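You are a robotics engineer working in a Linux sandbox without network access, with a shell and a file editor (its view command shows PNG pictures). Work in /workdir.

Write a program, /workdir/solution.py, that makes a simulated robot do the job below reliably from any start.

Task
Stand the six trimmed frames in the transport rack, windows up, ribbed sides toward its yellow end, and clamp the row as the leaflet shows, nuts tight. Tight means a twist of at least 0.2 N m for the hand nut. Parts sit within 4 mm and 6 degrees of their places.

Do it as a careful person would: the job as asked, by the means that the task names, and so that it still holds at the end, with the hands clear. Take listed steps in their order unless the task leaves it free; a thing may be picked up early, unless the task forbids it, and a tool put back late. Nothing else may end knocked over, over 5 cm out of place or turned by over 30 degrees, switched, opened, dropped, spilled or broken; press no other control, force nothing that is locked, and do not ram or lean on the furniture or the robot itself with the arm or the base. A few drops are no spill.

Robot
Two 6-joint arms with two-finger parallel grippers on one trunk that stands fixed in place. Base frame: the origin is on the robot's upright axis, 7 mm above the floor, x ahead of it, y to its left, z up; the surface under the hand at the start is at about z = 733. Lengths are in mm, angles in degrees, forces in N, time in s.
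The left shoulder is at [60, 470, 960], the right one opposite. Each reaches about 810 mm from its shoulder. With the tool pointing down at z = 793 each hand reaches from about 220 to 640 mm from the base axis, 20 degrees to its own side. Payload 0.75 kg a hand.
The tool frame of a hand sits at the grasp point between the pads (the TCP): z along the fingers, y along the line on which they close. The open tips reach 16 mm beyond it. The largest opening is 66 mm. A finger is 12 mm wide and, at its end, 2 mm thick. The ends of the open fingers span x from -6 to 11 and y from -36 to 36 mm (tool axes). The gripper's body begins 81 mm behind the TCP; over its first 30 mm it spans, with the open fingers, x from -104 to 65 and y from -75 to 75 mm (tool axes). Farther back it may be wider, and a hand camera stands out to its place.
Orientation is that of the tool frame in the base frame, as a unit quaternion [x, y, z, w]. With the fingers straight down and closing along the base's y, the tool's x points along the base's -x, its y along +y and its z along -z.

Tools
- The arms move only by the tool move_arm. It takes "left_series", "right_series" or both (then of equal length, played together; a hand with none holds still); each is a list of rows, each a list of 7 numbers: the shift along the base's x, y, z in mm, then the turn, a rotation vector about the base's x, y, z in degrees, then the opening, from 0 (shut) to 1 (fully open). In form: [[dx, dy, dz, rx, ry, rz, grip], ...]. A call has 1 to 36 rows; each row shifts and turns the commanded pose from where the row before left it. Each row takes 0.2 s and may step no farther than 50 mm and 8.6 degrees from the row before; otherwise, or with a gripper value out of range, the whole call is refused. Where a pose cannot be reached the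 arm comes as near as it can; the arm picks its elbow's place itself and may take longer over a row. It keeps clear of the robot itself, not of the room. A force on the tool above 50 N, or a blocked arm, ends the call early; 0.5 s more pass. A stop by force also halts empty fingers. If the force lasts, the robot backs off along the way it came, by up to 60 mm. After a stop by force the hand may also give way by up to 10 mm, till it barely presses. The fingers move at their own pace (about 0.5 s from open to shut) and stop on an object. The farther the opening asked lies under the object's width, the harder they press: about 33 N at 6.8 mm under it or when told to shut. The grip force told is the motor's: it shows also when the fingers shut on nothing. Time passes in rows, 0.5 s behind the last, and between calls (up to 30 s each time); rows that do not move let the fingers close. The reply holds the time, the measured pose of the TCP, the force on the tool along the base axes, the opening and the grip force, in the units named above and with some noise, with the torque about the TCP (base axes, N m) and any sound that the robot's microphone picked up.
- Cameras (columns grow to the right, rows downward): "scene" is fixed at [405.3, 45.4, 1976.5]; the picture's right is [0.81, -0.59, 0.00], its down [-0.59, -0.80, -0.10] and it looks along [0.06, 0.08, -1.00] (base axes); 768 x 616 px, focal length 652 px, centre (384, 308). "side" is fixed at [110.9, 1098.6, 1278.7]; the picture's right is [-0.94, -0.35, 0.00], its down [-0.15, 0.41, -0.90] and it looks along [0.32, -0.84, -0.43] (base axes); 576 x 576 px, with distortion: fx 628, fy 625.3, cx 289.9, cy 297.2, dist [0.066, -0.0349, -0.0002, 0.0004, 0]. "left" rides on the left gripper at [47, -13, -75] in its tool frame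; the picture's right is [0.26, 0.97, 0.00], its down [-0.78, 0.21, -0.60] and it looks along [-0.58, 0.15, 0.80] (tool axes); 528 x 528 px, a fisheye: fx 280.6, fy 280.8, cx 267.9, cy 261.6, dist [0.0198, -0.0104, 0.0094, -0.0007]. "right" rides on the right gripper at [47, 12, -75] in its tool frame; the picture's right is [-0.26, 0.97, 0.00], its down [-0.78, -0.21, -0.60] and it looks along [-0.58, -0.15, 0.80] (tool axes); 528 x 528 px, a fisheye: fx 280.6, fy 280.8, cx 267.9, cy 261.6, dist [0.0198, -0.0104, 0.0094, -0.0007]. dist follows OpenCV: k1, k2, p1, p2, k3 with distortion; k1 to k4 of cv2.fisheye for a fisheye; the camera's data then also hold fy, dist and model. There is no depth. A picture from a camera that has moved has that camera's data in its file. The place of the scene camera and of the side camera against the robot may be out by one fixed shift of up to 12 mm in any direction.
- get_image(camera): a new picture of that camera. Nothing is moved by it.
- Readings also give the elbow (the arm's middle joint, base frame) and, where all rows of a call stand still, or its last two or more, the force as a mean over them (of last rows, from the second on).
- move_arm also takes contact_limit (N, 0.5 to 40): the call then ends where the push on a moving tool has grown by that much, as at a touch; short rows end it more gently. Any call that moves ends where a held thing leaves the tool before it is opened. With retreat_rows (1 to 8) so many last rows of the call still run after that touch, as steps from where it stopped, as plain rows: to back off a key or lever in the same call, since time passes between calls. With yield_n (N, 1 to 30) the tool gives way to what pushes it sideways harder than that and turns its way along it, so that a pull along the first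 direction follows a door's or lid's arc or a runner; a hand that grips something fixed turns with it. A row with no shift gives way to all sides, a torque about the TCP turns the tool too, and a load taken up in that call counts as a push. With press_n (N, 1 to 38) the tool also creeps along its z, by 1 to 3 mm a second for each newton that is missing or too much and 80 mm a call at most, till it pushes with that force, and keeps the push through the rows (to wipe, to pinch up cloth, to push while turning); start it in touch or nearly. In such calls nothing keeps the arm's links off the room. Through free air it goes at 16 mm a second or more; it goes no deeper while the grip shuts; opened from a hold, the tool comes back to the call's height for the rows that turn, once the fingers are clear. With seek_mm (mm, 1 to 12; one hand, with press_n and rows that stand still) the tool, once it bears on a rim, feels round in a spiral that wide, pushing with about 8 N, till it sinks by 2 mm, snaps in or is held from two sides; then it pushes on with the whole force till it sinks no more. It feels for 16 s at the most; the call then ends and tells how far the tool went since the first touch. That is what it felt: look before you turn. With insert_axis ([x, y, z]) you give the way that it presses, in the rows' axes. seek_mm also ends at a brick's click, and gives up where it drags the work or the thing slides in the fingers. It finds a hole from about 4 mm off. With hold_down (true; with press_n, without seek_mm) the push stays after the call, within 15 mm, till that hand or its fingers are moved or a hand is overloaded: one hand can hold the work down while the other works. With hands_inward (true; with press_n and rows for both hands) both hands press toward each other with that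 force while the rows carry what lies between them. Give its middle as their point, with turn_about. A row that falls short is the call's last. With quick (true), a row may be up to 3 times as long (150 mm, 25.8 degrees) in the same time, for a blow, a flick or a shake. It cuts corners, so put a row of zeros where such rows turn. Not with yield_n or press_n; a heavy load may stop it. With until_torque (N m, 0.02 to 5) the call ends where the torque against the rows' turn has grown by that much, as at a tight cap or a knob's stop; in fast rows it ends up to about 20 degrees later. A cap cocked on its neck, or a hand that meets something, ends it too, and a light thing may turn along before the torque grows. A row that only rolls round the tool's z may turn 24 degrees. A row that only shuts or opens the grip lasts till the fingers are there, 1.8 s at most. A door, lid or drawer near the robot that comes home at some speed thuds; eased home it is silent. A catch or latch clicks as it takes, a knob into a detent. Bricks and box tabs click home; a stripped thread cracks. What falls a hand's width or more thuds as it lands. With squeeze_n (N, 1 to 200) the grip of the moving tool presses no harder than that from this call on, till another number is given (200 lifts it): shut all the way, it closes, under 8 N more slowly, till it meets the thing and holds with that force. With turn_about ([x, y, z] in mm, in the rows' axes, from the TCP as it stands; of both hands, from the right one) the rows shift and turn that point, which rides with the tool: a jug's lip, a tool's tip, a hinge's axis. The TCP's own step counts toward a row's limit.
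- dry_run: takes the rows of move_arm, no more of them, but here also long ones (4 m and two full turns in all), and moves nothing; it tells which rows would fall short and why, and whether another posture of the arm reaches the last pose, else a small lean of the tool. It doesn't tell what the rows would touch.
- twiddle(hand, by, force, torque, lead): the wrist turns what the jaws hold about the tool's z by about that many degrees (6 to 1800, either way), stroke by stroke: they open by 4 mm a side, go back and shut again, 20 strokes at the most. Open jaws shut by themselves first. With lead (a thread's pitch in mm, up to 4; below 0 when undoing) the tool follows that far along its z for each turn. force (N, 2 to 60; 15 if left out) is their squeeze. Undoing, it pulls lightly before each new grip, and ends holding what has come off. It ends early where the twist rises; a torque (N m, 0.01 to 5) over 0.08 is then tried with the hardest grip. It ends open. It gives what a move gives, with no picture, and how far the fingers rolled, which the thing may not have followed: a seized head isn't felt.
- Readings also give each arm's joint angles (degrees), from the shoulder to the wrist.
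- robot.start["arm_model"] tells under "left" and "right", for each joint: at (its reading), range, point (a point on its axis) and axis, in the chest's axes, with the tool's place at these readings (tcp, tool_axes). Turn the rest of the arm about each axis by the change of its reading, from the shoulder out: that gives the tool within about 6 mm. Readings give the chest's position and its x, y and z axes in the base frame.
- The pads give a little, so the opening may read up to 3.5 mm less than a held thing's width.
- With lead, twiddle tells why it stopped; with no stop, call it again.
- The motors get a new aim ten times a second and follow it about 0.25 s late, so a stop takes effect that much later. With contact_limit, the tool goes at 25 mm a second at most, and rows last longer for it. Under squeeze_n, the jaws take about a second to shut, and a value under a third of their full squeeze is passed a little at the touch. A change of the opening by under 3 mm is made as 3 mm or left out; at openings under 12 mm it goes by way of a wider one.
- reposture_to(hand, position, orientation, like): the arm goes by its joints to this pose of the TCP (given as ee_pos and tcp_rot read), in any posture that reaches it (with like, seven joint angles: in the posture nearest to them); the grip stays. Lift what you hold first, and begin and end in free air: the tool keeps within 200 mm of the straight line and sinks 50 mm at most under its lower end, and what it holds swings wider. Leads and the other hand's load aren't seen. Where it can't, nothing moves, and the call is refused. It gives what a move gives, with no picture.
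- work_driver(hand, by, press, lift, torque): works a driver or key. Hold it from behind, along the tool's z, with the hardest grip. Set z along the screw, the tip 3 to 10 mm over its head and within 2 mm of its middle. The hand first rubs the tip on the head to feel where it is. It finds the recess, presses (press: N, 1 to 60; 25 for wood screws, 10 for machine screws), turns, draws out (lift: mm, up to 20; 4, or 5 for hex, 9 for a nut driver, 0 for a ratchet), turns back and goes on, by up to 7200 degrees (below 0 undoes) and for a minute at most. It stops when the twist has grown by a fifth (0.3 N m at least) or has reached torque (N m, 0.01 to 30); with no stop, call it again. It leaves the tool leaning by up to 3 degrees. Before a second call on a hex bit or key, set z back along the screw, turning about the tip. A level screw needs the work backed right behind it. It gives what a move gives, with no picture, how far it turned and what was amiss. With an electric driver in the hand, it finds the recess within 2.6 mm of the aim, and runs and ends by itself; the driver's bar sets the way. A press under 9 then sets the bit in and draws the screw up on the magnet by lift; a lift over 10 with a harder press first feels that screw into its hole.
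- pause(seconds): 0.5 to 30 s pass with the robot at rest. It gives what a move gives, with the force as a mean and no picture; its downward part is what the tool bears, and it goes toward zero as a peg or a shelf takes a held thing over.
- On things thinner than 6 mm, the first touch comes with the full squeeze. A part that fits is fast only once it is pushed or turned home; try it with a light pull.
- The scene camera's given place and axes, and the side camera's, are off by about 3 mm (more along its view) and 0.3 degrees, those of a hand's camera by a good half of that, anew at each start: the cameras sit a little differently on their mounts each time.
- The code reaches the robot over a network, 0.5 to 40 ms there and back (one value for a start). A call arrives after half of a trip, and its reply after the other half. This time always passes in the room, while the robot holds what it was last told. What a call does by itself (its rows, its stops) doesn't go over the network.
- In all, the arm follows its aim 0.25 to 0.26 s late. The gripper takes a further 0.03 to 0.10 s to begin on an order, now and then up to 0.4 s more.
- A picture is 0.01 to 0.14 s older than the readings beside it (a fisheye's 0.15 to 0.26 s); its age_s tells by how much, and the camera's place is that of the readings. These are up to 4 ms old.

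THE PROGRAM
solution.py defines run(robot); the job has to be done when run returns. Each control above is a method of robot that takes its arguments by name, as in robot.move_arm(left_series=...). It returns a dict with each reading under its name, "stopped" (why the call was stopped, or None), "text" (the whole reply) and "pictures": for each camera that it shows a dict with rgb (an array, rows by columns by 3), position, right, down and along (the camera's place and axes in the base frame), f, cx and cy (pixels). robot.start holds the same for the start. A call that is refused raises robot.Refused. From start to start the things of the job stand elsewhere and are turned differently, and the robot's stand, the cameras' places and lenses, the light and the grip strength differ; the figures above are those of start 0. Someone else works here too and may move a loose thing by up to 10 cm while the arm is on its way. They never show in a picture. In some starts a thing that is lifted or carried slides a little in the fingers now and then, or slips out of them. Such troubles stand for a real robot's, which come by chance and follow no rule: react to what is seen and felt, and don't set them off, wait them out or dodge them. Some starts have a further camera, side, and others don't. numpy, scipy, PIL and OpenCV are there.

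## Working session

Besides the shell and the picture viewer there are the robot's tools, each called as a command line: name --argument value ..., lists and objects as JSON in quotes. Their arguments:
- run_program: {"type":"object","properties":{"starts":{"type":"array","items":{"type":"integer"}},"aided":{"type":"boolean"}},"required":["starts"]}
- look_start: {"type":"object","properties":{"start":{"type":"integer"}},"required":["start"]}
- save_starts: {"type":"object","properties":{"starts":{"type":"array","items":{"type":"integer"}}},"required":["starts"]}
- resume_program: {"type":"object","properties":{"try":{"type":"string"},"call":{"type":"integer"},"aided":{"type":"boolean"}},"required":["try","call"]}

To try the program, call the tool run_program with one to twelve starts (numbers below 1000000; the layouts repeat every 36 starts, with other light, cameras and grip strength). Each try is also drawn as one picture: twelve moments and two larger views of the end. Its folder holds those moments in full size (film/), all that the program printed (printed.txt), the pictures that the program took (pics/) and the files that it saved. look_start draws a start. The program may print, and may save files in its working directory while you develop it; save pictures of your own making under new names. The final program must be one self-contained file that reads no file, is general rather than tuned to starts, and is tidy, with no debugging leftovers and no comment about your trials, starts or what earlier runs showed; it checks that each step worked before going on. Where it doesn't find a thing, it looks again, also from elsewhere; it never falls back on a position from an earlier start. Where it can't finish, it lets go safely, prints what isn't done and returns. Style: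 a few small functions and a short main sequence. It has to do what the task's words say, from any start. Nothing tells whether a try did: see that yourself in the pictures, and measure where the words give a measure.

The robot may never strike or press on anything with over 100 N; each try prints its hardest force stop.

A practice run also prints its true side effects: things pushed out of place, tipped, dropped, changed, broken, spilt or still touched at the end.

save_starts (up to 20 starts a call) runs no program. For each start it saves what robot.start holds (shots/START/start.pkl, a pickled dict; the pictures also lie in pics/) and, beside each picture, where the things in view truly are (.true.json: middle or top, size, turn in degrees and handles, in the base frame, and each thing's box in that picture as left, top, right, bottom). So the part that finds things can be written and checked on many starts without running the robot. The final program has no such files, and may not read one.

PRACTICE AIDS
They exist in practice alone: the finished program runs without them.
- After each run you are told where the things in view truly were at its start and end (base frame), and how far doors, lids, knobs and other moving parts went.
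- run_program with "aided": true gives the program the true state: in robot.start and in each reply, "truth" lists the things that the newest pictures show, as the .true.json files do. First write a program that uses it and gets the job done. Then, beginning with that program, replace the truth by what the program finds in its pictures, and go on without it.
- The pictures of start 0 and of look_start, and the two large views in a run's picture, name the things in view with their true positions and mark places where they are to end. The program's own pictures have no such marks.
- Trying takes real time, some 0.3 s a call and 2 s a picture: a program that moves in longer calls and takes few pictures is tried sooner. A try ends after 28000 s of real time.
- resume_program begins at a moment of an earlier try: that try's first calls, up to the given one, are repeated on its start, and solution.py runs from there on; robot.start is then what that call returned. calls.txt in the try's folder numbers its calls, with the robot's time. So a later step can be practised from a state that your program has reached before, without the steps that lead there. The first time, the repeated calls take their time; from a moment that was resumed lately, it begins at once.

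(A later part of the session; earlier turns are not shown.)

```bash
cd /workdir && ls && ls src dev && wc -l src/*.py && cat mk.sh && cat src/1_geo.py src/2_shapes.py
```

```text
bak
dev
mk.sh
pics
runs
shots
solution.py
src
start0
dev:
a.txt
b.txt
ba.py
ba_005_start0.pkl
ba_005_start4.pkl
ba_005_start9.pkl
base0.py
boxfit.py
boxposes.pkl
calib.pkl
carve.py
carve0.npz
carve1.npz
carve2.py
chain.py
chain.sh
ed.py
exp_nut.py
fake.py
fake.txt
fake0.txt
fake1.txt
fing.py
fing2.py
fit1.py
fit_bar.pkl
fit_frame.pkl
fit_nut.pkl
fit_pad.pkl
fit_rack.pkl
fit_tube.pkl
fr.py
fr2.py
fr3.py
geo.py
gk.py
kfit.py
kfit2.py
kin.py
kin_005_start0_off+sag+play.pkl
kin_005_start0_off+sag.pkl
kin_005_start0_off.pkl
kin_005_start4_off+sag+play.pkl
kin_005_start4_off+sag.pkl
kin_005_start4_off.pkl
kin_005_start9_off+sag+play.pkl
kin_005_start9_off+sag.pkl
kin_005_start9_off.pkl
kposes9.pkl
lg.sh
lib.py
looks.txt
m.png
m2.png
meas.py
meas2.py
meas3.py
mont.py
nuttrack.py
ov.sh
pm.py
poses_005_start0.pkl
poses_005_start4.pkl
poses_005_start9.pkl
pq.py
probe.py
prof.py
ps.py
racktrack.py
res.py
res2.py
resume.txt
rv.py
rv2.py
scene9.pkl
sh.sh
summ.py
summ.txt
sv.py
t.py
t10.py
t11.py
t12.py
t13.py
t14.py
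t15.py
t2.py
t3.py
t4.py
t5.py
t6.py
t7.py
t8.py
t9.py
track.py
undef.py
vis0.bak
vis0.py

src:
1_geo.py
2_shapes.py
3_arm.py
4_vision.py
5_find.py
6_paths.py
7_grasps.py
8_skills.py
9_main.py
exp.py
exp2.py
exp3.py
exp4.py
hook.py
   71 src/1_geo.py
  125 src/2_shapes.py
  202 src/3_arm.py
  310 src/4_vision.py
  203 src/5_find.py
  168 src/6_paths.py
  163 src/7_grasps.py
  420 src/8_skills.py
   75 src/9_main.py
   40 src/exp.py
    8 src/exp2.py
   74 src/exp3.py
   16 src/exp4.py
   76 src/hook.py
 1951 total
#!/bin/bash
cd /workdir/src; cat [1-9]_*.py "$@" > ../solution.py; python3 -m py_compile ../solution.py; rm -rf ../__pycache__
"""Stands six frames in the transport rack and clamps the row with pads, tubes, bar and nuts.

One Kalman filter fits edge models of the things to the pictures; it also calibrates the arms.
Grasps, stopovers and paths are searched against the same models. Units: mm and degrees.
"""
import collections
import contextlib
import copy
import itertools
import operator

import cv2
import numpy as np
from numpy.linalg import inv, norm
from scipy.spatial import Delaunay, cKDTree
from scipy.spatial.transform import Rotation

X, Y, Z = np.eye(3)
RNG = np.random.default_rng(0)
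first = operator.itemgetter(0)


class Trouble(Exception):
    """A step did not work."""


# ---------------------------------------------------------------- poses (4 x 4, also in stacks)

def pose(place=(0, 0, 0), spin=(0, 0, 0)):
    place, spin = np.broadcast_arrays(place, np.radians(spin))
    M = np.zeros(place.shape[:-1] + (4, 4))
    M[..., :3, :3] = Rotation.from_rotvec(spin.reshape(-1, 3).copy()).as_matrix().reshape(spin.shape + (3,))
    M[..., :3, 3], M[..., 3, 3] = place, 1
    return M


def turn(axis, angle):
    return pose(spin=np.multiply.outer(angle, axis))


def place_of(M):
    return M[..., :3, 3]


def spin_of(M):
    return Rotation.from_matrix(M[..., :3, :3]).as_rotvec(degrees=True)


def apply(M, points):
    return points @ np.swapaxes(M[..., :3, :3], -1, -2) + M[..., None, :3, 3]


def unit(v):
    return v / (norm(v, axis=-1, keepdims=True) + 1e-12)


def gap(A, B):
    """Distance and angle between two poses."""
    return norm(place_of(A - B), axis=-1), norm(spin_of(inv(A) @ B), axis=-1)


def line(A, B, count):
    """Poses on the straight way from A to B, without A."""
    D, share = inv(A) @ B, np.linspace(0, 1, count + 1)[1:, None]
    return A @ pose(share * place_of(D), share * spin_of(D))


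def grid(*axes):
    return np.stack(np.meshgrid(*axes, indexing="ij"), -1).reshape(-1, len(axes))


# ---------------------------------------------------------------- shapes of the things

WALL, TABLE, BLACK, WHITE, GREY, YELLOW, RED, BLUE, WOOD, STEEL = range(10)
COLOURS = np.array([(190, 190, 190), (45, 100, 90), (13, 17, 16), (190, 190, 190), (100, 100, 98),
                    (170, 130, 30), (140, 50, 45), (40, 62, 105), (115, 83, 55), (150, 150, 150)], float)


def box(paint, x, y, z):
    """A part with these ranges; a single number is a half width."""
    return paint, False, *np.transpose([(-r, r) if np.isscalar(r) else sorted(r) for r in (x, y, z)])


def rod(paint, radius, z, x=0):
    return paint, True, *box(paint, (x - radius, x + radius), radius, z)[2:]


def mirrored(part, axis=X):
    paint, is_rod, low, high = part
    return [part, (paint, is_rod, np.where(axis, -high, low), np.where(axis, -low, high))]


def skin(low, high, step):
    """Points on the faces of the unit cube, about a step apart on a box of this size."""
    cube = grid(*[np.linspace(0, 1, 2 + int(abs(size) / step)) for size in high - low])
    return cube[(abs(cube - .5) > .499).any(1)]


class Shape:
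    """Painted boxes and upright cylinders."""

    def __init__(self, *parts):
        self.parts = parts
        self.paint, self.rods, low, high = map(np.array, zip(*parts))
        self.mid, self.half = (low + high) / 2, (high - low) / 2
        self.low, self.high = low.min(0), high.max(0)
        self.corners, self.points = grid(*zip(self.low, self.high)), self.surface(9)

    def surface(self, step):
        points = []
        for mid, half, is_rod in zip(self.mid, self.half, self.rods):
            cube = 2 * skin(-half, half, step) - 1
            if is_rod:
                cube[:, :2] /= np.maximum(1, norm(cube[:, :2], axis=1))[:, None]
            points.append(mid + half * cube)
        return np.vstack(points)

    def distance(self, points):
        """Signed distance of each point; beyond 45 mm only a lower bound."""
        result = norm(points - np.clip(points, self.low, self.high), axis=1)
        near = result < 45
        offset = abs(points[near, None] - self.mid)
        excess = offset - self.half
        excess[:, self.rods, 0] = norm(offset[:, self.rods, :2], axis=2) - self.half[self.rods, 0]
        excess[:, self.rods, 1] = -99
        result[near] = (norm(np.maximum(excess, 0), axis=2) + np.minimum(excess.max(2), 0)).min(1)
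        return result

    def hit(self, eye, rays):
        """Depth and paint where rays from the eye first meet the shape."""
        depth, paint = np.full(len(rays), np.inf), np.zeros(len(rays), int)
        a, b = (self.low - eye) / (rays + 1e-12), (self.high - eye) / (rays + 1e-12)
        some = np.minimum(a, b).max(1) < np.maximum(a, b).min(1)
        rays = rays[some] + 1e-12
        centre, reach = (self.mid - eye) / rays[:, None], self.half / abs(rays[:, None])
        to_axis, flat = (self.mid - eye)[self.rods, :2], (rays[:, :2] ** 2).sum(1, keepdims=True)
        nearest = rays[:, :2] @ to_axis.T / flat
        chord = nearest ** 2 - ((to_axis ** 2).sum(1) - self.half[self.rods, 0] ** 2) / flat
        centre[:, self.rods, :2], reach[:, self.rods, :2] = nearest[..., None], np.sqrt(chord.clip(0))[..., None]
        enter, leave = (centre - reach).max(2), (centre + reach).min(2)
        enter[(enter >= leave) | (enter < 0)] = np.inf
        depth[some], paint[some] = enter.min(1), self.paint[enter.argmin(1)]
        return depth, paint

    def edges(self, eye, step):
        """Points and directions along the edges and outlines."""
        ends = []
        for mid, half, is_rod in zip(self.mid, self.half, self.rods):
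            if is_rod:
                x, y = (eye - mid)[:2]
                graze = np.arctan2(y, x) + np.array([-1, 1]) * np.arccos(min(1, half[0] / np.hypot(x, y)))
                pairs = [[(np.cos(a), np.sin(a), z) for z in (-1, 1)] for a in graze]
                pairs += [[(np.cos(a + d), np.sin(a + d), z) for d in (0, .01)]
                          for a in np.arange(0, 6.28, min(.5, step / half[0])) for z in (-1, 1)]
            else:
                pairs = [[np.roll((t, u, v), k) for t in (-1, 1)]
                         for k in range(3) if half[k] > step / 2 for u in (-1, 1) for v in (-1, 1)]
            ends += list(mid + half * np.reshape(pairs, (-1, 2, 3)))
        start, end = np.swapaxes(ends, 0, 1)
        count = np.maximum(1, norm(end - start, axis=1) // step).astype(int)
        share = np.concatenate([(np.arange(n) + .5) / n for n in count])
        start, way = np.repeat(start, count, 0), np.repeat(end - start, count, 0)
        return start + way * share[:, None], unit(way)


FLOOR, WALLS, STUD_X, STUD_TOP = 12.5, 24, 168, 190
SHAPES = {
    "rack": Shape(box(GREY, (-185, 154), 98, (0, FLOOR)), box(YELLOW, (154, 185), 98, (0, FLOOR)),
                  box(YELLOW, (149.5, 153), 91, (FLOOR, WALLS)), box(GREY, (-153, -149.5), 91, (FLOOR, WALLS)),
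                  *mirrored(box(GREY, 153, (91, 94.5), (FLOOR, WALLS)), Y),
                  *[box(GREY, (x - 1.5, x + 1.5), 91, (FLOOR, WALLS)) for x in range(-126, 127, 42)],
                  *mirrored(rod(STEEL, 4, (FLOOR, STUD_TOP), STUD_X))),
    "frame": Shape(box(BLACK, 88, (-75, -73.2), 18), box(BLACK, 88, (-73.2, 11.8), (-18, 5.6)),
                   box(BLACK, 75, (11.8, 13.2), (-18, -10)), box(BLACK, 77, (60.2, 74.5), (-17.6, -1.8)),
                   box(BLACK, (-102, -88), (53, 65.5), (-13, 7)), box(BLACK, (-102, -88), (53, 59), (7, 13)),
                   box(BLACK, (-95, -88), (-60, -45), (-13, 1)),
                   *mirrored(box(BLACK, (75, 88), (11.8, 61), (-18, 5.8))),
                   *mirrored(box(BLACK, (77, 88), (61, 74.8), (-18, 5.8))),
                   *mirrored(box(BLACK, (77.5, 88), (73, 74.8), (5.8, 14.8))),
                   *mirrored(box(BLACK, (86, 88), (40, 73), (5.8, 14.8))),
                   *mirrored(box(BLACK, (86, 88), (25, 40), (5.8, 17.7))),
                   *mirrored(box(BLACK, (86, 88), (-73.2, -57), (5.6, 17.7)))),
    "pad": Shape(box(WHITE, 10, 88, 45)),
    "squashed pad": Shape(box(WHITE, 5.5, 88, 45)),
    "tube": Shape(rod(BLUE, 9.8, 78)),
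    "bar": Shape(box(WHITE, 185, 15, (7.6, 8)), box(TABLE, 185, 15, (-2, 7.5)), box(WHITE, 126, 12, (-8, -2)),
                 *mirrored(rod(BLACK, 4.7, (7.9, 8.02), STUD_X))),
    "nut": Shape(rod(RED, 14.7, (-3, 8)), rod(RED, 8.4, (-8, -3)), rod(BLACK, 4.2, 8.02)),
    "board": Shape(box(WOOD, 55, 35, (0, 10)), *mirrored(rod(STEEL, 4, (10, 40), 30))),
    "leaflet": Shape(box(WHITE, 210, 148, (-10, 0))),
    "table": Shape(box(TABLE, (120, 950), 800, (-40, 0))),
    "platform": Shape(box(BLACK, (-300, 182), 615, (700, 845)),
                      *mirrored(box(BLACK, (-10, 130), (400, 540), (845, 930)), Y)),
}
```

```bash
cd /workdir && cat src/3_arm.py
```

```text
# ---------------------------------------------------------------- arms

ELBOW, FOREARM, HAND = np.array([59.55, 0, 300]), 300, 199.7
JOINT_LOW, JOINT_HIGH = np.array([-100, -70, 29, -162, 16, -163]), np.array([110, 68.5, 160, 162, 118, 163])
LEVERS = np.array([10, 10, 7, 5, 5, 3])
MOUNTS = {"left": pose((46.18, -13.83, -74.85), (-31.16, -23.94, 72.45)),
          "right": pose((46.74, 12.96, -75.0), (-25.66, -33.36, 100.8))}


def wedge(front, back, step):
    """Points on a block that tapers between two rectangles (x0, x1, y0, y1, z)."""
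    u, v, w = skin(np.array([*back[0:3:2], back[4]]), np.array([*back[1:4:2], front[4]]), step).T
    x0, x1, y0, y1, z = np.outer(front, 1 - w) + np.outer(back, w)
    return np.c_[x0 + u * (x1 - x0), y0 + v * (y1 - y0), z]


FINGER = [wedge((-6, 6, 0, 2, 16), (-13, 13, 1, 11, -8), 5),
          wedge((-13, 13, 1, 11, -8), (-28, 28, 5, 28, -46), 10),
          wedge((-29, 29, 5, 29, -48), (-26, 26, 6, 27, -72), 14)]
PALM = [wedge((-21, 21, -75, 75, -73), (-21, 21, -75, 75, -102), 15),
        wedge((-30, 30, -26, 26, -102), (-25, 25, -30, 30, -220), 20),
        wedge((-104, -30, -23, 23, -99), (-114, -30, -23, 23, -150), 16)]
CAMERA = wedge((-13, 13, -13, 13, -1), (-13, 13, -13, 13, -26), 14)
LIMBS = [wedge((-25, 25, -30, 30, 60), (-25, 90, -35, 35, 325), 40),
         wedge((-22, 22, -30, 30, 0), (-22, 22, -30, 30, 300), 24)]


def fingers(opening):
    return [(part + Y * opening / 2) * (1, side, 1) for part in FINGER for side in (-1, 1)]


class Arm:
    """Kinematics and motion. Joint angles are true ones unless they are called read."""

    def __init__(self, world, name):
        self.world, self.name, self.side = world, name, -1 if name == "left" else 1
        self.shoulder, self.mount = np.array([60, -470 * self.side, 960]), MOUNTS[name]
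        self.joint_error = self.depends_on = world.unknowns([.7, .7, .7, 2.5, 2.5, 2.5])
        self.mount_error = world.unknowns([2, 2, 2.5, .2, .2, .2])
        self.lag, self.heading, self.jaws, self.held, self.width = np.zeros(6), np.zeros(6), 66, None, 0
        self.note(world.robot.start)
        self.command, self.wanted = self.fk(self.read), self.read

    def links(self, q):
        q1, q2, q3, q4, q5, q6 = np.moveaxis(q, -1, 0)
        upper = pose(self.shoulder) @ turn(Z, self.side * q1) @ turn(Y, q2)
        fore = upper @ pose(ELBOW) @ turn(Y, q3) @ turn(Z, self.side * q4)
        return upper, fore, fore @ pose(FOREARM * Z) @ turn(Y, q5) @ turn(Z, self.side * q6) @ pose(HAND * Z)

    def fk(self, q):
        return self.links(q)[2]

    def ik(self, M):
        x, y, z = np.moveaxis(place_of(M) - HAND * M[..., :3, 2] - self.shoulder, -1, 0)
        upper, crank = norm(ELBOW), np.arctan2(ELBOW[0], ELBOW[2])
        bend = np.arccos(np.clip((x * x + y * y + z * z - upper ** 2 - FOREARM ** 2) / (2 * upper * FOREARM), -1, .992))
        lean = np.arctan2(np.hypot(x, y), z) - np.arctan2(FOREARM * np.sin(bend), upper + FOREARM * np.cos(bend))
        W = turn(Y, -np.degrees(lean + bend)) @ turn(Z, -np.degrees(np.arctan2(y, x))) @ M
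        angles = (np.arctan2(y, x), lean - crank, bend + crank, np.arctan2(W[..., 1, 2], W[..., 0, 2]),
                  np.arccos(W[..., 2, 2].clip(-1, 1)), np.arctan2(W[..., 2, 1], -W[..., 2, 0]))
        return np.degrees(np.stack(angles, -1)) * [self.side, 1, 1, self.side, 1, self.side]

    @property
    def offsets(self):
        return self.world.state[self.joint_error]

    @property
    def q(self):
        return self.read + self.offsets

    @property
    def tool(self):
        return self.fk(self.q)

    @property
    def grasp(self):
        return inv(self.held.pose) @ self.tool

    @property
    def gripping(self):
        return not self.jaws and self.width / 4 < self.opening < self.width + 5

    @property
    def other(self):
        return next(arm for arm in self.world.arms if arm is not self)

    def frame(self, state):
        return self.fk(self.read + state[..., self.joint_error])

    def blocks(self, q, opening):
        """The arm as convex clouds of points: fingers first, the upper arm last."""
        upper, fore, tool = self.links(q)
        hand = fingers(opening) + PALM + [apply(self.mount, CAMERA)]
        return [apply(tool, part) for part in hand] + [apply(fore, LIMBS[1]), apply(upper, LIMBS[0])]

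    def note(self, reply):
        spin = Rotation.from_quat(reply[self.name + "_tcp_rot"]).as_rotvec(degrees=True)
        self.read = self.ik(pose(reply[self.name + "_ee_pos"], spin))
        self.opening, self.torque = reply[self.name + "_opening"], np.array(reply[self.name + "_ft_torque"])

    def softness(self, read):
        """How far each joint sags under the arm's weight, and how far it trails by friction."""
        upper, fore, tool = self.links(read + np.vstack([np.zeros(6), np.eye(6)]) * .01)
        height = place_of(fore)[:, 2] / 300 + .65 * fore[:, 2, 2] + .167 * tool[:, 2, 2]
        load = (height[0] - height[1:]) / np.radians(.01)
        band = np.array([.16, .55 + .44 * abs(load[1]), .36, .14, .2, .15])
        return load * [0, 1.05, .6, 2.7, 1.2, 0] + self.lag, band

    def rows_to(self, read, heading, quick=False):
        """Rows that bring the joints to these angles when they come from this side."""
        sag, band = self.softness(read)
        aim = self.fk(read - sag + band * heading)
        step = np.r_[place_of(aim - self.command), spin_of(aim @ inv(self.command))]
        count = 1 + int(max(norm(step[:3]) / 48, norm(step[3:]) / 8.4) / (3 if quick else 1))
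        step = np.r_[(step[:3] / count).round(1), (step[3:] / count).round(2)]
        origin = place_of(self.command)
        self.command = pose(origin + count * step[:3], count * step[3:]) @ pose(-origin) @ self.command
        self.wanted, self.heading = read, heading
        return [[*step.tolist(), self.jaws / 66]] * count

    def still(self, count):
        return [[0, 0, 0, 0, 0, 0, self.jaws / 66]] * count

    def resync(self):
        """Make the commanded pose known, with the arm resting where it is."""
        read = self.read - self.softness(self.read)[0]
        self.command = self.fk(read)
        self.note(self.world.robot.reposture_to(
            hand=self.name, position=place_of(self.command).tolist(), like=np.insert(read, 2, 0).tolist(),
            orientation=Rotation.from_matrix(self.command[:3, :3]).as_quat().tolist()))
        self.wanted, self.heading = self.read, np.zeros(6)

    def learn(self):
        """In free air: take what the last move fell short by into account."""
        self.lag = np.clip(self.lag + .7 * (self.read - self.wanted) * abs(self.heading), -1.5, 1.5)
        self.wanted = self.read

    def grip(self, opening):
        """Relax the joints, then move the fingers."""
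        if opening != self.jaws:
            rows = self.rows_to(self.read, np.zeros(6))
            self.jaws = float(opening)
            play({self: rows + self.still(3)})
            self.wanted = self.read


def in_reach(q, slack=0):
    return ((q > JOINT_LOW - slack) & (q < JOINT_HIGH + slack)).all(-1)


def play(series, **options):
    """Play the rows of one arm, or of both together."""
    world = next(iter(series)).world
    for start in range(0, max(map(len, series.values())), 36):
        batch = {arm.name + "_series": rows[start:start + 36] for arm, rows in series.items()}
        reply = world.robot.move_arm(**batch, **options)
        for arm in world.arms:
            arm.note(reply)
            if reply["stopped"]:
                arm.resync()
        if reply["stopped"]:
            raise Trouble(reply["stopped"])


def follow(paths, pace, **options):
    """Take each arm through its joint angles at so many mm a row; slow moves take up the slack first."""
    series, quick = {arm: [] for arm in paths}, pace > 40
    for goals in zip(*paths.values()):
        starts = np.array([arm.wanted for arm in paths])
        ways = np.subtract(goals, [arm.offsets for arm in paths]) - starts
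        headings, count = np.sign(ways) * (abs(ways) > .02), 1 + int(norm(ways * LEVERS, axis=1).max() / pace)
        slack = pace < 20 and (headings != [arm.heading for arm in paths]).any()
        for share in np.arange(0 if slack else 1, count + 1) / count:
            steps = [arm.rows_to(*aim, quick) for arm, *aim in zip(paths, starts + share * ways, headings)]
            for arm, rows in zip(paths, steps):
                series[arm] += rows + arm.still(max(map(len, steps)) - len(rows))
    play({arm: rows + arm.still(1) for arm, rows in series.items()}, quick=quick, **options)


def glide(arm, tool, pace=12):
    """Move the tool straight to a pose."""
    start = arm.fk(arm.wanted + arm.offsets)
    path = arm.ik(line(start, tool, 1 + int(np.dot(gap(start, tool), (1, 2)) / max(10, pace / 2))))
    if not in_reach(path, slack=6).all():
        raise Trouble(f"the {arm.name} arm does not reach that far")
    follow({arm: path}, pace)


def settle(arm, tool, within, points=np.zeros((1, 3))):
    """Creep up to a pose until these points of the tool's frame are so near to it; returns whether the way was free."""
    lag = arm.lag
    for attempt in range(8):
        glide(arm, tool)
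        arm.learn()
        miss = norm(apply(arm.tool - tool, points) * (1, 1, .5), axis=1).max()
        if miss < within + .1 * attempt:
            return True
    if miss > 2.5:
        arm.lag = lag
    return miss < 2.5
```

```bash
cd /workdir && cat src/4_vision.py
```

```text
# ---------------------------------------------------------------- what is believed, and pictures

JITTER, POOR_FIT, GOOD_FIT = np.array([.3, .3, .3, .08, .08, .08]), .37, .68


class World:
    """The robot, the things, and a Gaussian belief about everything that is not known exactly."""

    def __init__(self, robot):
        self.robot, self.things, self.colours, self.last_shot = robot, [], COLOURS.copy(), {}
        self.state, self.cov, self.setbacks = np.zeros(0), np.zeros((0, 0)), 0
        self.height = self.depends_on = self.unknowns([10])
        self.scene_error = self.unknowns([6, 6, 8, .3, .3, .3])
        self.jitters = [self.unknowns(JITTER) for _ in range(3)]
        self.arms = [Arm(self, "left"), Arm(self, "right")]
        self.pose_errors = [self.unknowns(np.zeros(6)) for _ in range(17)]
        self.first_cov = self.cov.copy()

    def unknowns(self, sigma):
        index = len(self.state) + np.arange(len(sigma))
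        self.state, self.cov = np.pad(self.state, (0, len(sigma))), np.pad(self.cov, (0, len(sigma)))
        self.reset(index, sigma)
        return index

    def reset(self, index, sigma):
        self.state[index] = self.cov[index] = self.cov[:, index] = 0
        self.loosen(index, sigma)

    def loosen(self, index, sigma):
        self.cov[index, index] += np.square(sigma) + 1e-8

    def frame(self, state):
        """The table top."""
        return pose((740 + state[..., self.height]) * Z)

    @property
    def table(self):
        return self.frame(self.state)

    @property
    def rack(self):
        return self.things[0]

    def all(self, kind):
        return [thing for thing in self.things if thing.kind == kind]

    def solids(self, without=None):
        fixed = [(SHAPES["table"], self.table), (SHAPES["platform"], pose())]
        return fixed + [(thing.shape, thing.pose) for thing in self.things if thing is not without]


class Thing:
    """A rigid thing that rests on the table or rides on the rack or in a hand."""

    def __init__(self, world, kind, M, sigma):
        self.world, self.kind, self.seat = world, kind, None
        self.error = next(error for error in world.pose_errors if all(error is not t.error for t in world.things))
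        self.put(M, world, sigma)
        world.things.append(self)

    def put(self, M, carrier, sigma):
        self.carrier, self.local = carrier, inv(carrier.frame(self.world.state)) @ M
        self.freedom, self.depends_on = np.sign(sigma), np.r_[self.error, carrier.depends_on]
        self.pivot = place_of(self.local) * (carrier not in self.world.arms)
        self.shape = SHAPES["squashed pad" if self.kind == "pad" and carrier in self.world.arms else self.kind]
        self.world.reset(self.error, sigma)

    def doubt(self, shift, angle):
        self.world.loosen(self.error, self.freedom * np.repeat([shift, angle], 3))

    def frame(self, state):
        error = pose(self.pivot + state[..., self.error[:3]], state[..., self.error[3:]]) @ pose(-self.pivot)
        return self.carrier.frame(state) @ error @ self.local

    @property
    def pose(self):
        return self.frame(self.world.state)


class Shot:
    """A picture with its lens and the arms' postures."""

    def __init__(self, world, arm=None):
        name, at_rest = arm.name if arm else "scene", world.robot.pause(seconds=.5)
        for one in world.arms:
            one.note(at_rest)
        data = world.robot.get_image(camera=name)["pictures"][name]
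        self.world, self.arm, self.rgb = world, arm, cv2.GaussianBlur(np.float32(data["rgb"]), (0, 0), .7)
        self.focal, self.centre = np.array([data["f"], data.get("fy", data["f"])]), np.array([data["cx"], data["cy"]])
        self.bulge = [*data["dist"][::-1], 1] if arm else None
        self.told = pose(data["position"], spin_of(np.transpose([data["right"], data["down"], data["along"]])))
        self.postures = {one: (one.read, one.opening) for one in world.arms}
        self.jitter, world.last_shot[arm] = world.jitters[0], self
        self.clear = self.clear_view()

    def imagined(self, q):
        """What this hand's camera would take in from another posture."""
        view, arm = copy.copy(self), self.arm
        view.postures = {arm: (q - arm.offsets, 66), arm.other: (arm.other.read, arm.other.opening)}
        view.clear = view.clear_view()
        return view

    def distance(self, M):
        """From the hand's camera; the scene camera counts as near to everything."""
        return gap(self.pose, M)[0] if self.arm else 0

    def blurred(self, sigma):
        return cv2.GaussianBlur(self.rgb, (0, 0), sigma)

    def frame(self, state):
        if self.arm:
            error = state[..., self.arm.mount_error]
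            nominal = self.arm.fk(self.postures[self.arm][0] + state[..., self.arm.joint_error]) @ self.arm.mount
        else:
            error, nominal = state[..., self.world.scene_error], self.told
        error = error + state[..., self.jitter]
        return nominal @ pose(error[..., :3], error[..., 3:])

    @property
    def pose(self):
        return self.frame(self.world.state)

    def project(self, points):
        """Pixels of points in the camera's frame."""
        radius = np.hypot(points[..., 0], points[..., 1]) + 1e-9
        angle = np.arctan2(radius, points[..., 2]).clip(0, 1.5)
        size = angle * np.polyval(self.bulge, angle ** 2) if self.arm else np.tan(angle)
        return self.centre + self.focal * points[..., :2] * (size / radius)[..., None]

    def pixels(self, points):
        return self.project(apply(inv(self.pose), points))

    def clear_view(self):
        """1 where neither an arm nor the rim of the lens is in the way."""
        mask = np.full(self.rgb.shape[:2], not self.arm, np.uint8)
        cv2.circle(mask, self.centre.astype(int).tolist(), 295, 1, -1)
        to_camera = inv(self.pose)
        for arm, (read, opening) in self.postures.items():
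            for block in arm.blocks(read + arm.offsets, opening):
                local = apply(to_camera, block)
                local = local[(unit(local)[:, 2] > .4) & (local[:, 2] > 12)]
                if len(local):
                    cv2.fillConvexPoly(mask, cv2.convexHull(np.int32(self.project(local))), 0)
        return cv2.erode(mask, np.ones((11, 11)), borderValue=0)


def lookup(image, pixels):
    flat = np.float32(pixels).reshape(-1, 2)
    rows = np.pad(flat, ((0, 512 - len(flat) % 512), (0, 0))).reshape(-1, 512, 2)
    values = cv2.remap(image, rows, None, cv2.INTER_LINEAR).reshape(-1, *image.shape[2:])
    return values[:len(flat)].reshape(pixels.shape[:-1] + image.shape[2:])


def first_hit(solids, eye, points):
    """Depth and paint of what is seen from the eye toward each point."""
    rays = unit(points - eye)
    depth, paint = np.full(len(rays), 1e5), np.full(len(rays), WALL)
    for shape, M in solids:
        new_depth, new_paint = shape.hit((eye - place_of(M)) @ M[:3, :3], rays @ M[:3, :3])
        depth, paint = np.minimum(depth, new_depth), np.where(new_depth < depth, new_paint, paint)
    return depth, paint


def visible_edges(thing, eye, solids):
    """Edge points of a thing between two paints, neither a black face that mirrors: places, sideways steps, paints."""
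    M = thing.pose
    local_eye = (eye - place_of(M)) @ M[:3, :3]
    points, along = thing.shape.edges(local_eye, np.clip(norm(local_eye) / 55, 2, 7))
    distance = norm(points - local_eye, axis=1)
    aside = np.cross(along, unit(points - local_eye))
    steep, aside = norm(aside, axis=1) > .2, unit(aside) * (distance[:, None] / 280).clip(0, 2)
    probes = apply(M, np.vstack([points, points + aside, points - aside]))
    depth, paint = (v.reshape(3, -1) for v in first_hit(solids, eye, probes))
    mirrors = (paint[1:] == BLACK) & (depth[1:] < distance - 3 * norm(aside, axis=1))
    keep = steep & (depth[0] > distance - .5) & (paint[1] != paint[2]) & ~mirrors.any(0)
    return points[keep], aside[keep], paint[1:, keep]


class Outline:
    """The edges of one thing as one picture should show them; near edges are measured in larger pixels."""

    def __init__(self, shot, thing, solids):
        world, eye, self.shot, self.thing = shot.world, place_of(shot.pose), shot, thing
        self.points, aside, paints = visible_edges(thing, eye, solids)
        places = apply(thing.pose, np.array([self.points, self.points + aside]))
        (here, beside), (a, b) = shot.pixels(places), world.colours[paints]
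        self.contrast = unit(unit(a) - unit(b) + (a - b) / norm(a + b, axis=1, keepdims=True))
        self.normals = unit(beside - here) * (180 / norm(places[0] - eye, axis=1, keepdims=True)).clip(1, 3)
        self.shiny = (paints == STEEL).any(0)
        seen = np.flatnonzero((lookup(shot.clear, here) > 0) & (a != b).any(1))
        self.keep(np.sort(seen[np.unique(np.c_[here // 4, self.normals > 0][seen], axis=0, return_index=True)[1]]))
        camera = np.r_[shot.arm.joint_error, shot.arm.mount_error] if shot.arm else world.scene_error
        self.index = np.unique(np.r_[camera, thing.depends_on, shot.jitter])
        self.trust = 1 / (.5 + len(self.points) / 120)

    def keep(self, some):
        self.points, self.normals = self.points[some], self.normals[some]
        self.contrast, self.shiny = self.contrast[some], self.shiny[some]

    def pixels(self, state):
        return self.shot.project(apply(inv(self.shot.frame(state)) @ self.thing.frame(state), self.points))

    def slopes(self, state):
        """How far each edge moves across itself, in pixels, per unit of each unknown."""
        result = np.zeros((len(self.points), len(state)))
        moved = self.pixels(state + .01 * np.eye(len(state))[self.index]) - self.pixels(state)
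        result[:, self.index] = ((moved * self.normals).sum(2) / (self.normals ** 2).sum(1)).T / .01
        return result

    def strength(self, image, pixels, width):
        step = lookup(image, pixels + width * self.normals) - lookup(image, pixels - width * self.normals)
        return np.where(self.shiny, .6 * norm(step, axis=-1), (step * self.contrast).sum(-1))

    def match(self, reach):
        """For each edge point: how far off the picture's edge lies, and whether there is one."""
        shifts, pixels = np.arange(-reach - 1, reach + 1.1, .5), self.pixels(self.shot.world.state)
        profile = self.strength(self.shot.rgb, pixels + shifts[:, None, None] * self.normals, 1)
        peaks = profile[2:-2] * (profile[2:-2] >= np.maximum(profile[1:-3], profile[3:-1]))
        best = (peaks * np.exp(-.5 * (shifts[2:-2, None] / reach) ** 2)).argmax(0) + 2
        before, peak, after = (profile[best + d, np.arange(len(best))] for d in (-2, 0, 2))
        fraction = np.clip(.5 * (after - before) / (2 * peak - before - after).clip(1e-6), -.5, .5)
        return shifts[best] + fraction, peaks.max(0) > 6

    def fitting(self):
        miss, found = self.match(4)
        return found & (abs(miss) < 1.3)


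def outlines_of(shots, things):
    solids = shots[0].world.solids()
    outlines = (Outline(shot, thing, solids) for shot in shots for thing in things)
    return [outline for outline in outlines if len(outline.points) >= 8]


def fitting_edges(shots, things):
    return np.concatenate([[], *[outline.fitting() for outline in outlines_of(shots, things)]])


def hunt(shots, things):
    """Shift the belief to where the things fit the blurred pictures best, by a narrowing random search."""
    world, outlines = shots[0].world, outlines_of(shots, things)
    if not outlines:
        return
    total, (variances, axes) = sum(len(o.points) for o in outlines), np.linalg.eigh(world.cov)
    for outline in outlines:
        outline.keep(slice(None, None, 1 + total // 300))
    root, slopes = axes * np.sqrt(variances.clip(0)), np.vstack([o.slopes(world.state) for o in outlines])
    _, sizes, ways = np.linalg.svd(slopes @ root / len(slopes) ** .5, full_matrices=False)
    root, spread = root @ ways[sizes > .2].T, norm(sizes)
    best, scale = np.zeros((1, root.shape[1])), 1.2
    while scale * spread > 1:
        blur, count = np.clip(scale * spread / 3, 1, 6), int(np.clip(250 * scale * spread, 500, 4000))
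        draws = np.vstack([best, RNG.choice(best, count) + scale * RNG.normal(size=(count, root.shape[1]))])
        strengths = [o.strength(o.shot.blurred(blur), o.pixels(world.state + draws @ root.T), blur) for o in outlines]
        cost = (.003 + .5 / total) * (draws ** 2).sum(1) - np.tanh(np.hstack(strengths) / 30).mean(1)
        best, scale = np.pad(draws[np.argsort(cost)[:10]], ((0, 3), (0, 0))), scale * .55
    world.state = world.state + root @ best[0]


def fit_edges(world, outlines, prior, reach):
    """One robust Kalman step from the prior; returns the covariance that goes with it."""
    if not outlines:
        world.state = prior
        return world.cov
    slopes = np.vstack([o.slopes(world.state) for o in outlines])
    miss, found = np.hstack([o.match(reach) for o in outlines])
    trust = found * np.concatenate([np.full(len(o.points), o.trust) for o in outlines])
    target, left = miss + slopes @ (world.state - prior), miss
    for _ in range(5):
        weighted = slopes.T * trust / (1 + (3 * left / reach) ** 2)
        cov = np.linalg.solve(np.eye(len(prior)) + world.cov @ (weighted @ slopes), world.cov)
        step = cov @ (weighted @ target)
        left = target - slopes @ step
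    world.state = prior + step
    return (cov + cov.T) / 2


def absorb(shots, focus=()):
    """Improve the belief by up to three pictures, after a search for the things in focus."""
    world = shots[0].world
    for shot, jitter in zip(shots, world.jitters):
        shot.jitter = jitter
        world.reset(jitter, JITTER)
    for thing in world.things:
        thing.doubt(.12, .04)
    prior = world.state.copy()
    hunt(shots, focus)
    fit_edges(world, outlines_of(shots, world.things), prior, 5)
    outlines = outlines_of(shots, world.things)
    for reach in (3, 2, 2):
        cov = fit_edges(world, outlines, prior, reach)
        outlines = [outline for outline in outlines if outline.fitting().mean() > POOR_FIT]
    world.cov = cov


def spot(shots, thing, doubts, least=POOR_FIT):
    """Absorb pictures, starting over with the next doubt about the thing until it fits; returns the fit, 0 to 1."""
    world, results = thing.world, []
    before, group = (world.state, world.cov), [one for one in world.things if thing in (one, one.carrier)]
    for attempt, doubt in enumerate(doubts):
        world.state, world.cov = map(np.copy, before)
        thing.doubt(*doubt)
        absorb(shots, group)
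        fit = np.mean([.5, *fitting_edges(shots, group)])
        results.append((fit - .1 * attempt, fit, world.state, world.cov))
        if fit > GOOD_FIT:
            break
    _, fit, *after = max(results, key=first)
    world.state, world.cov = after if fit > least else before
    return fit
```

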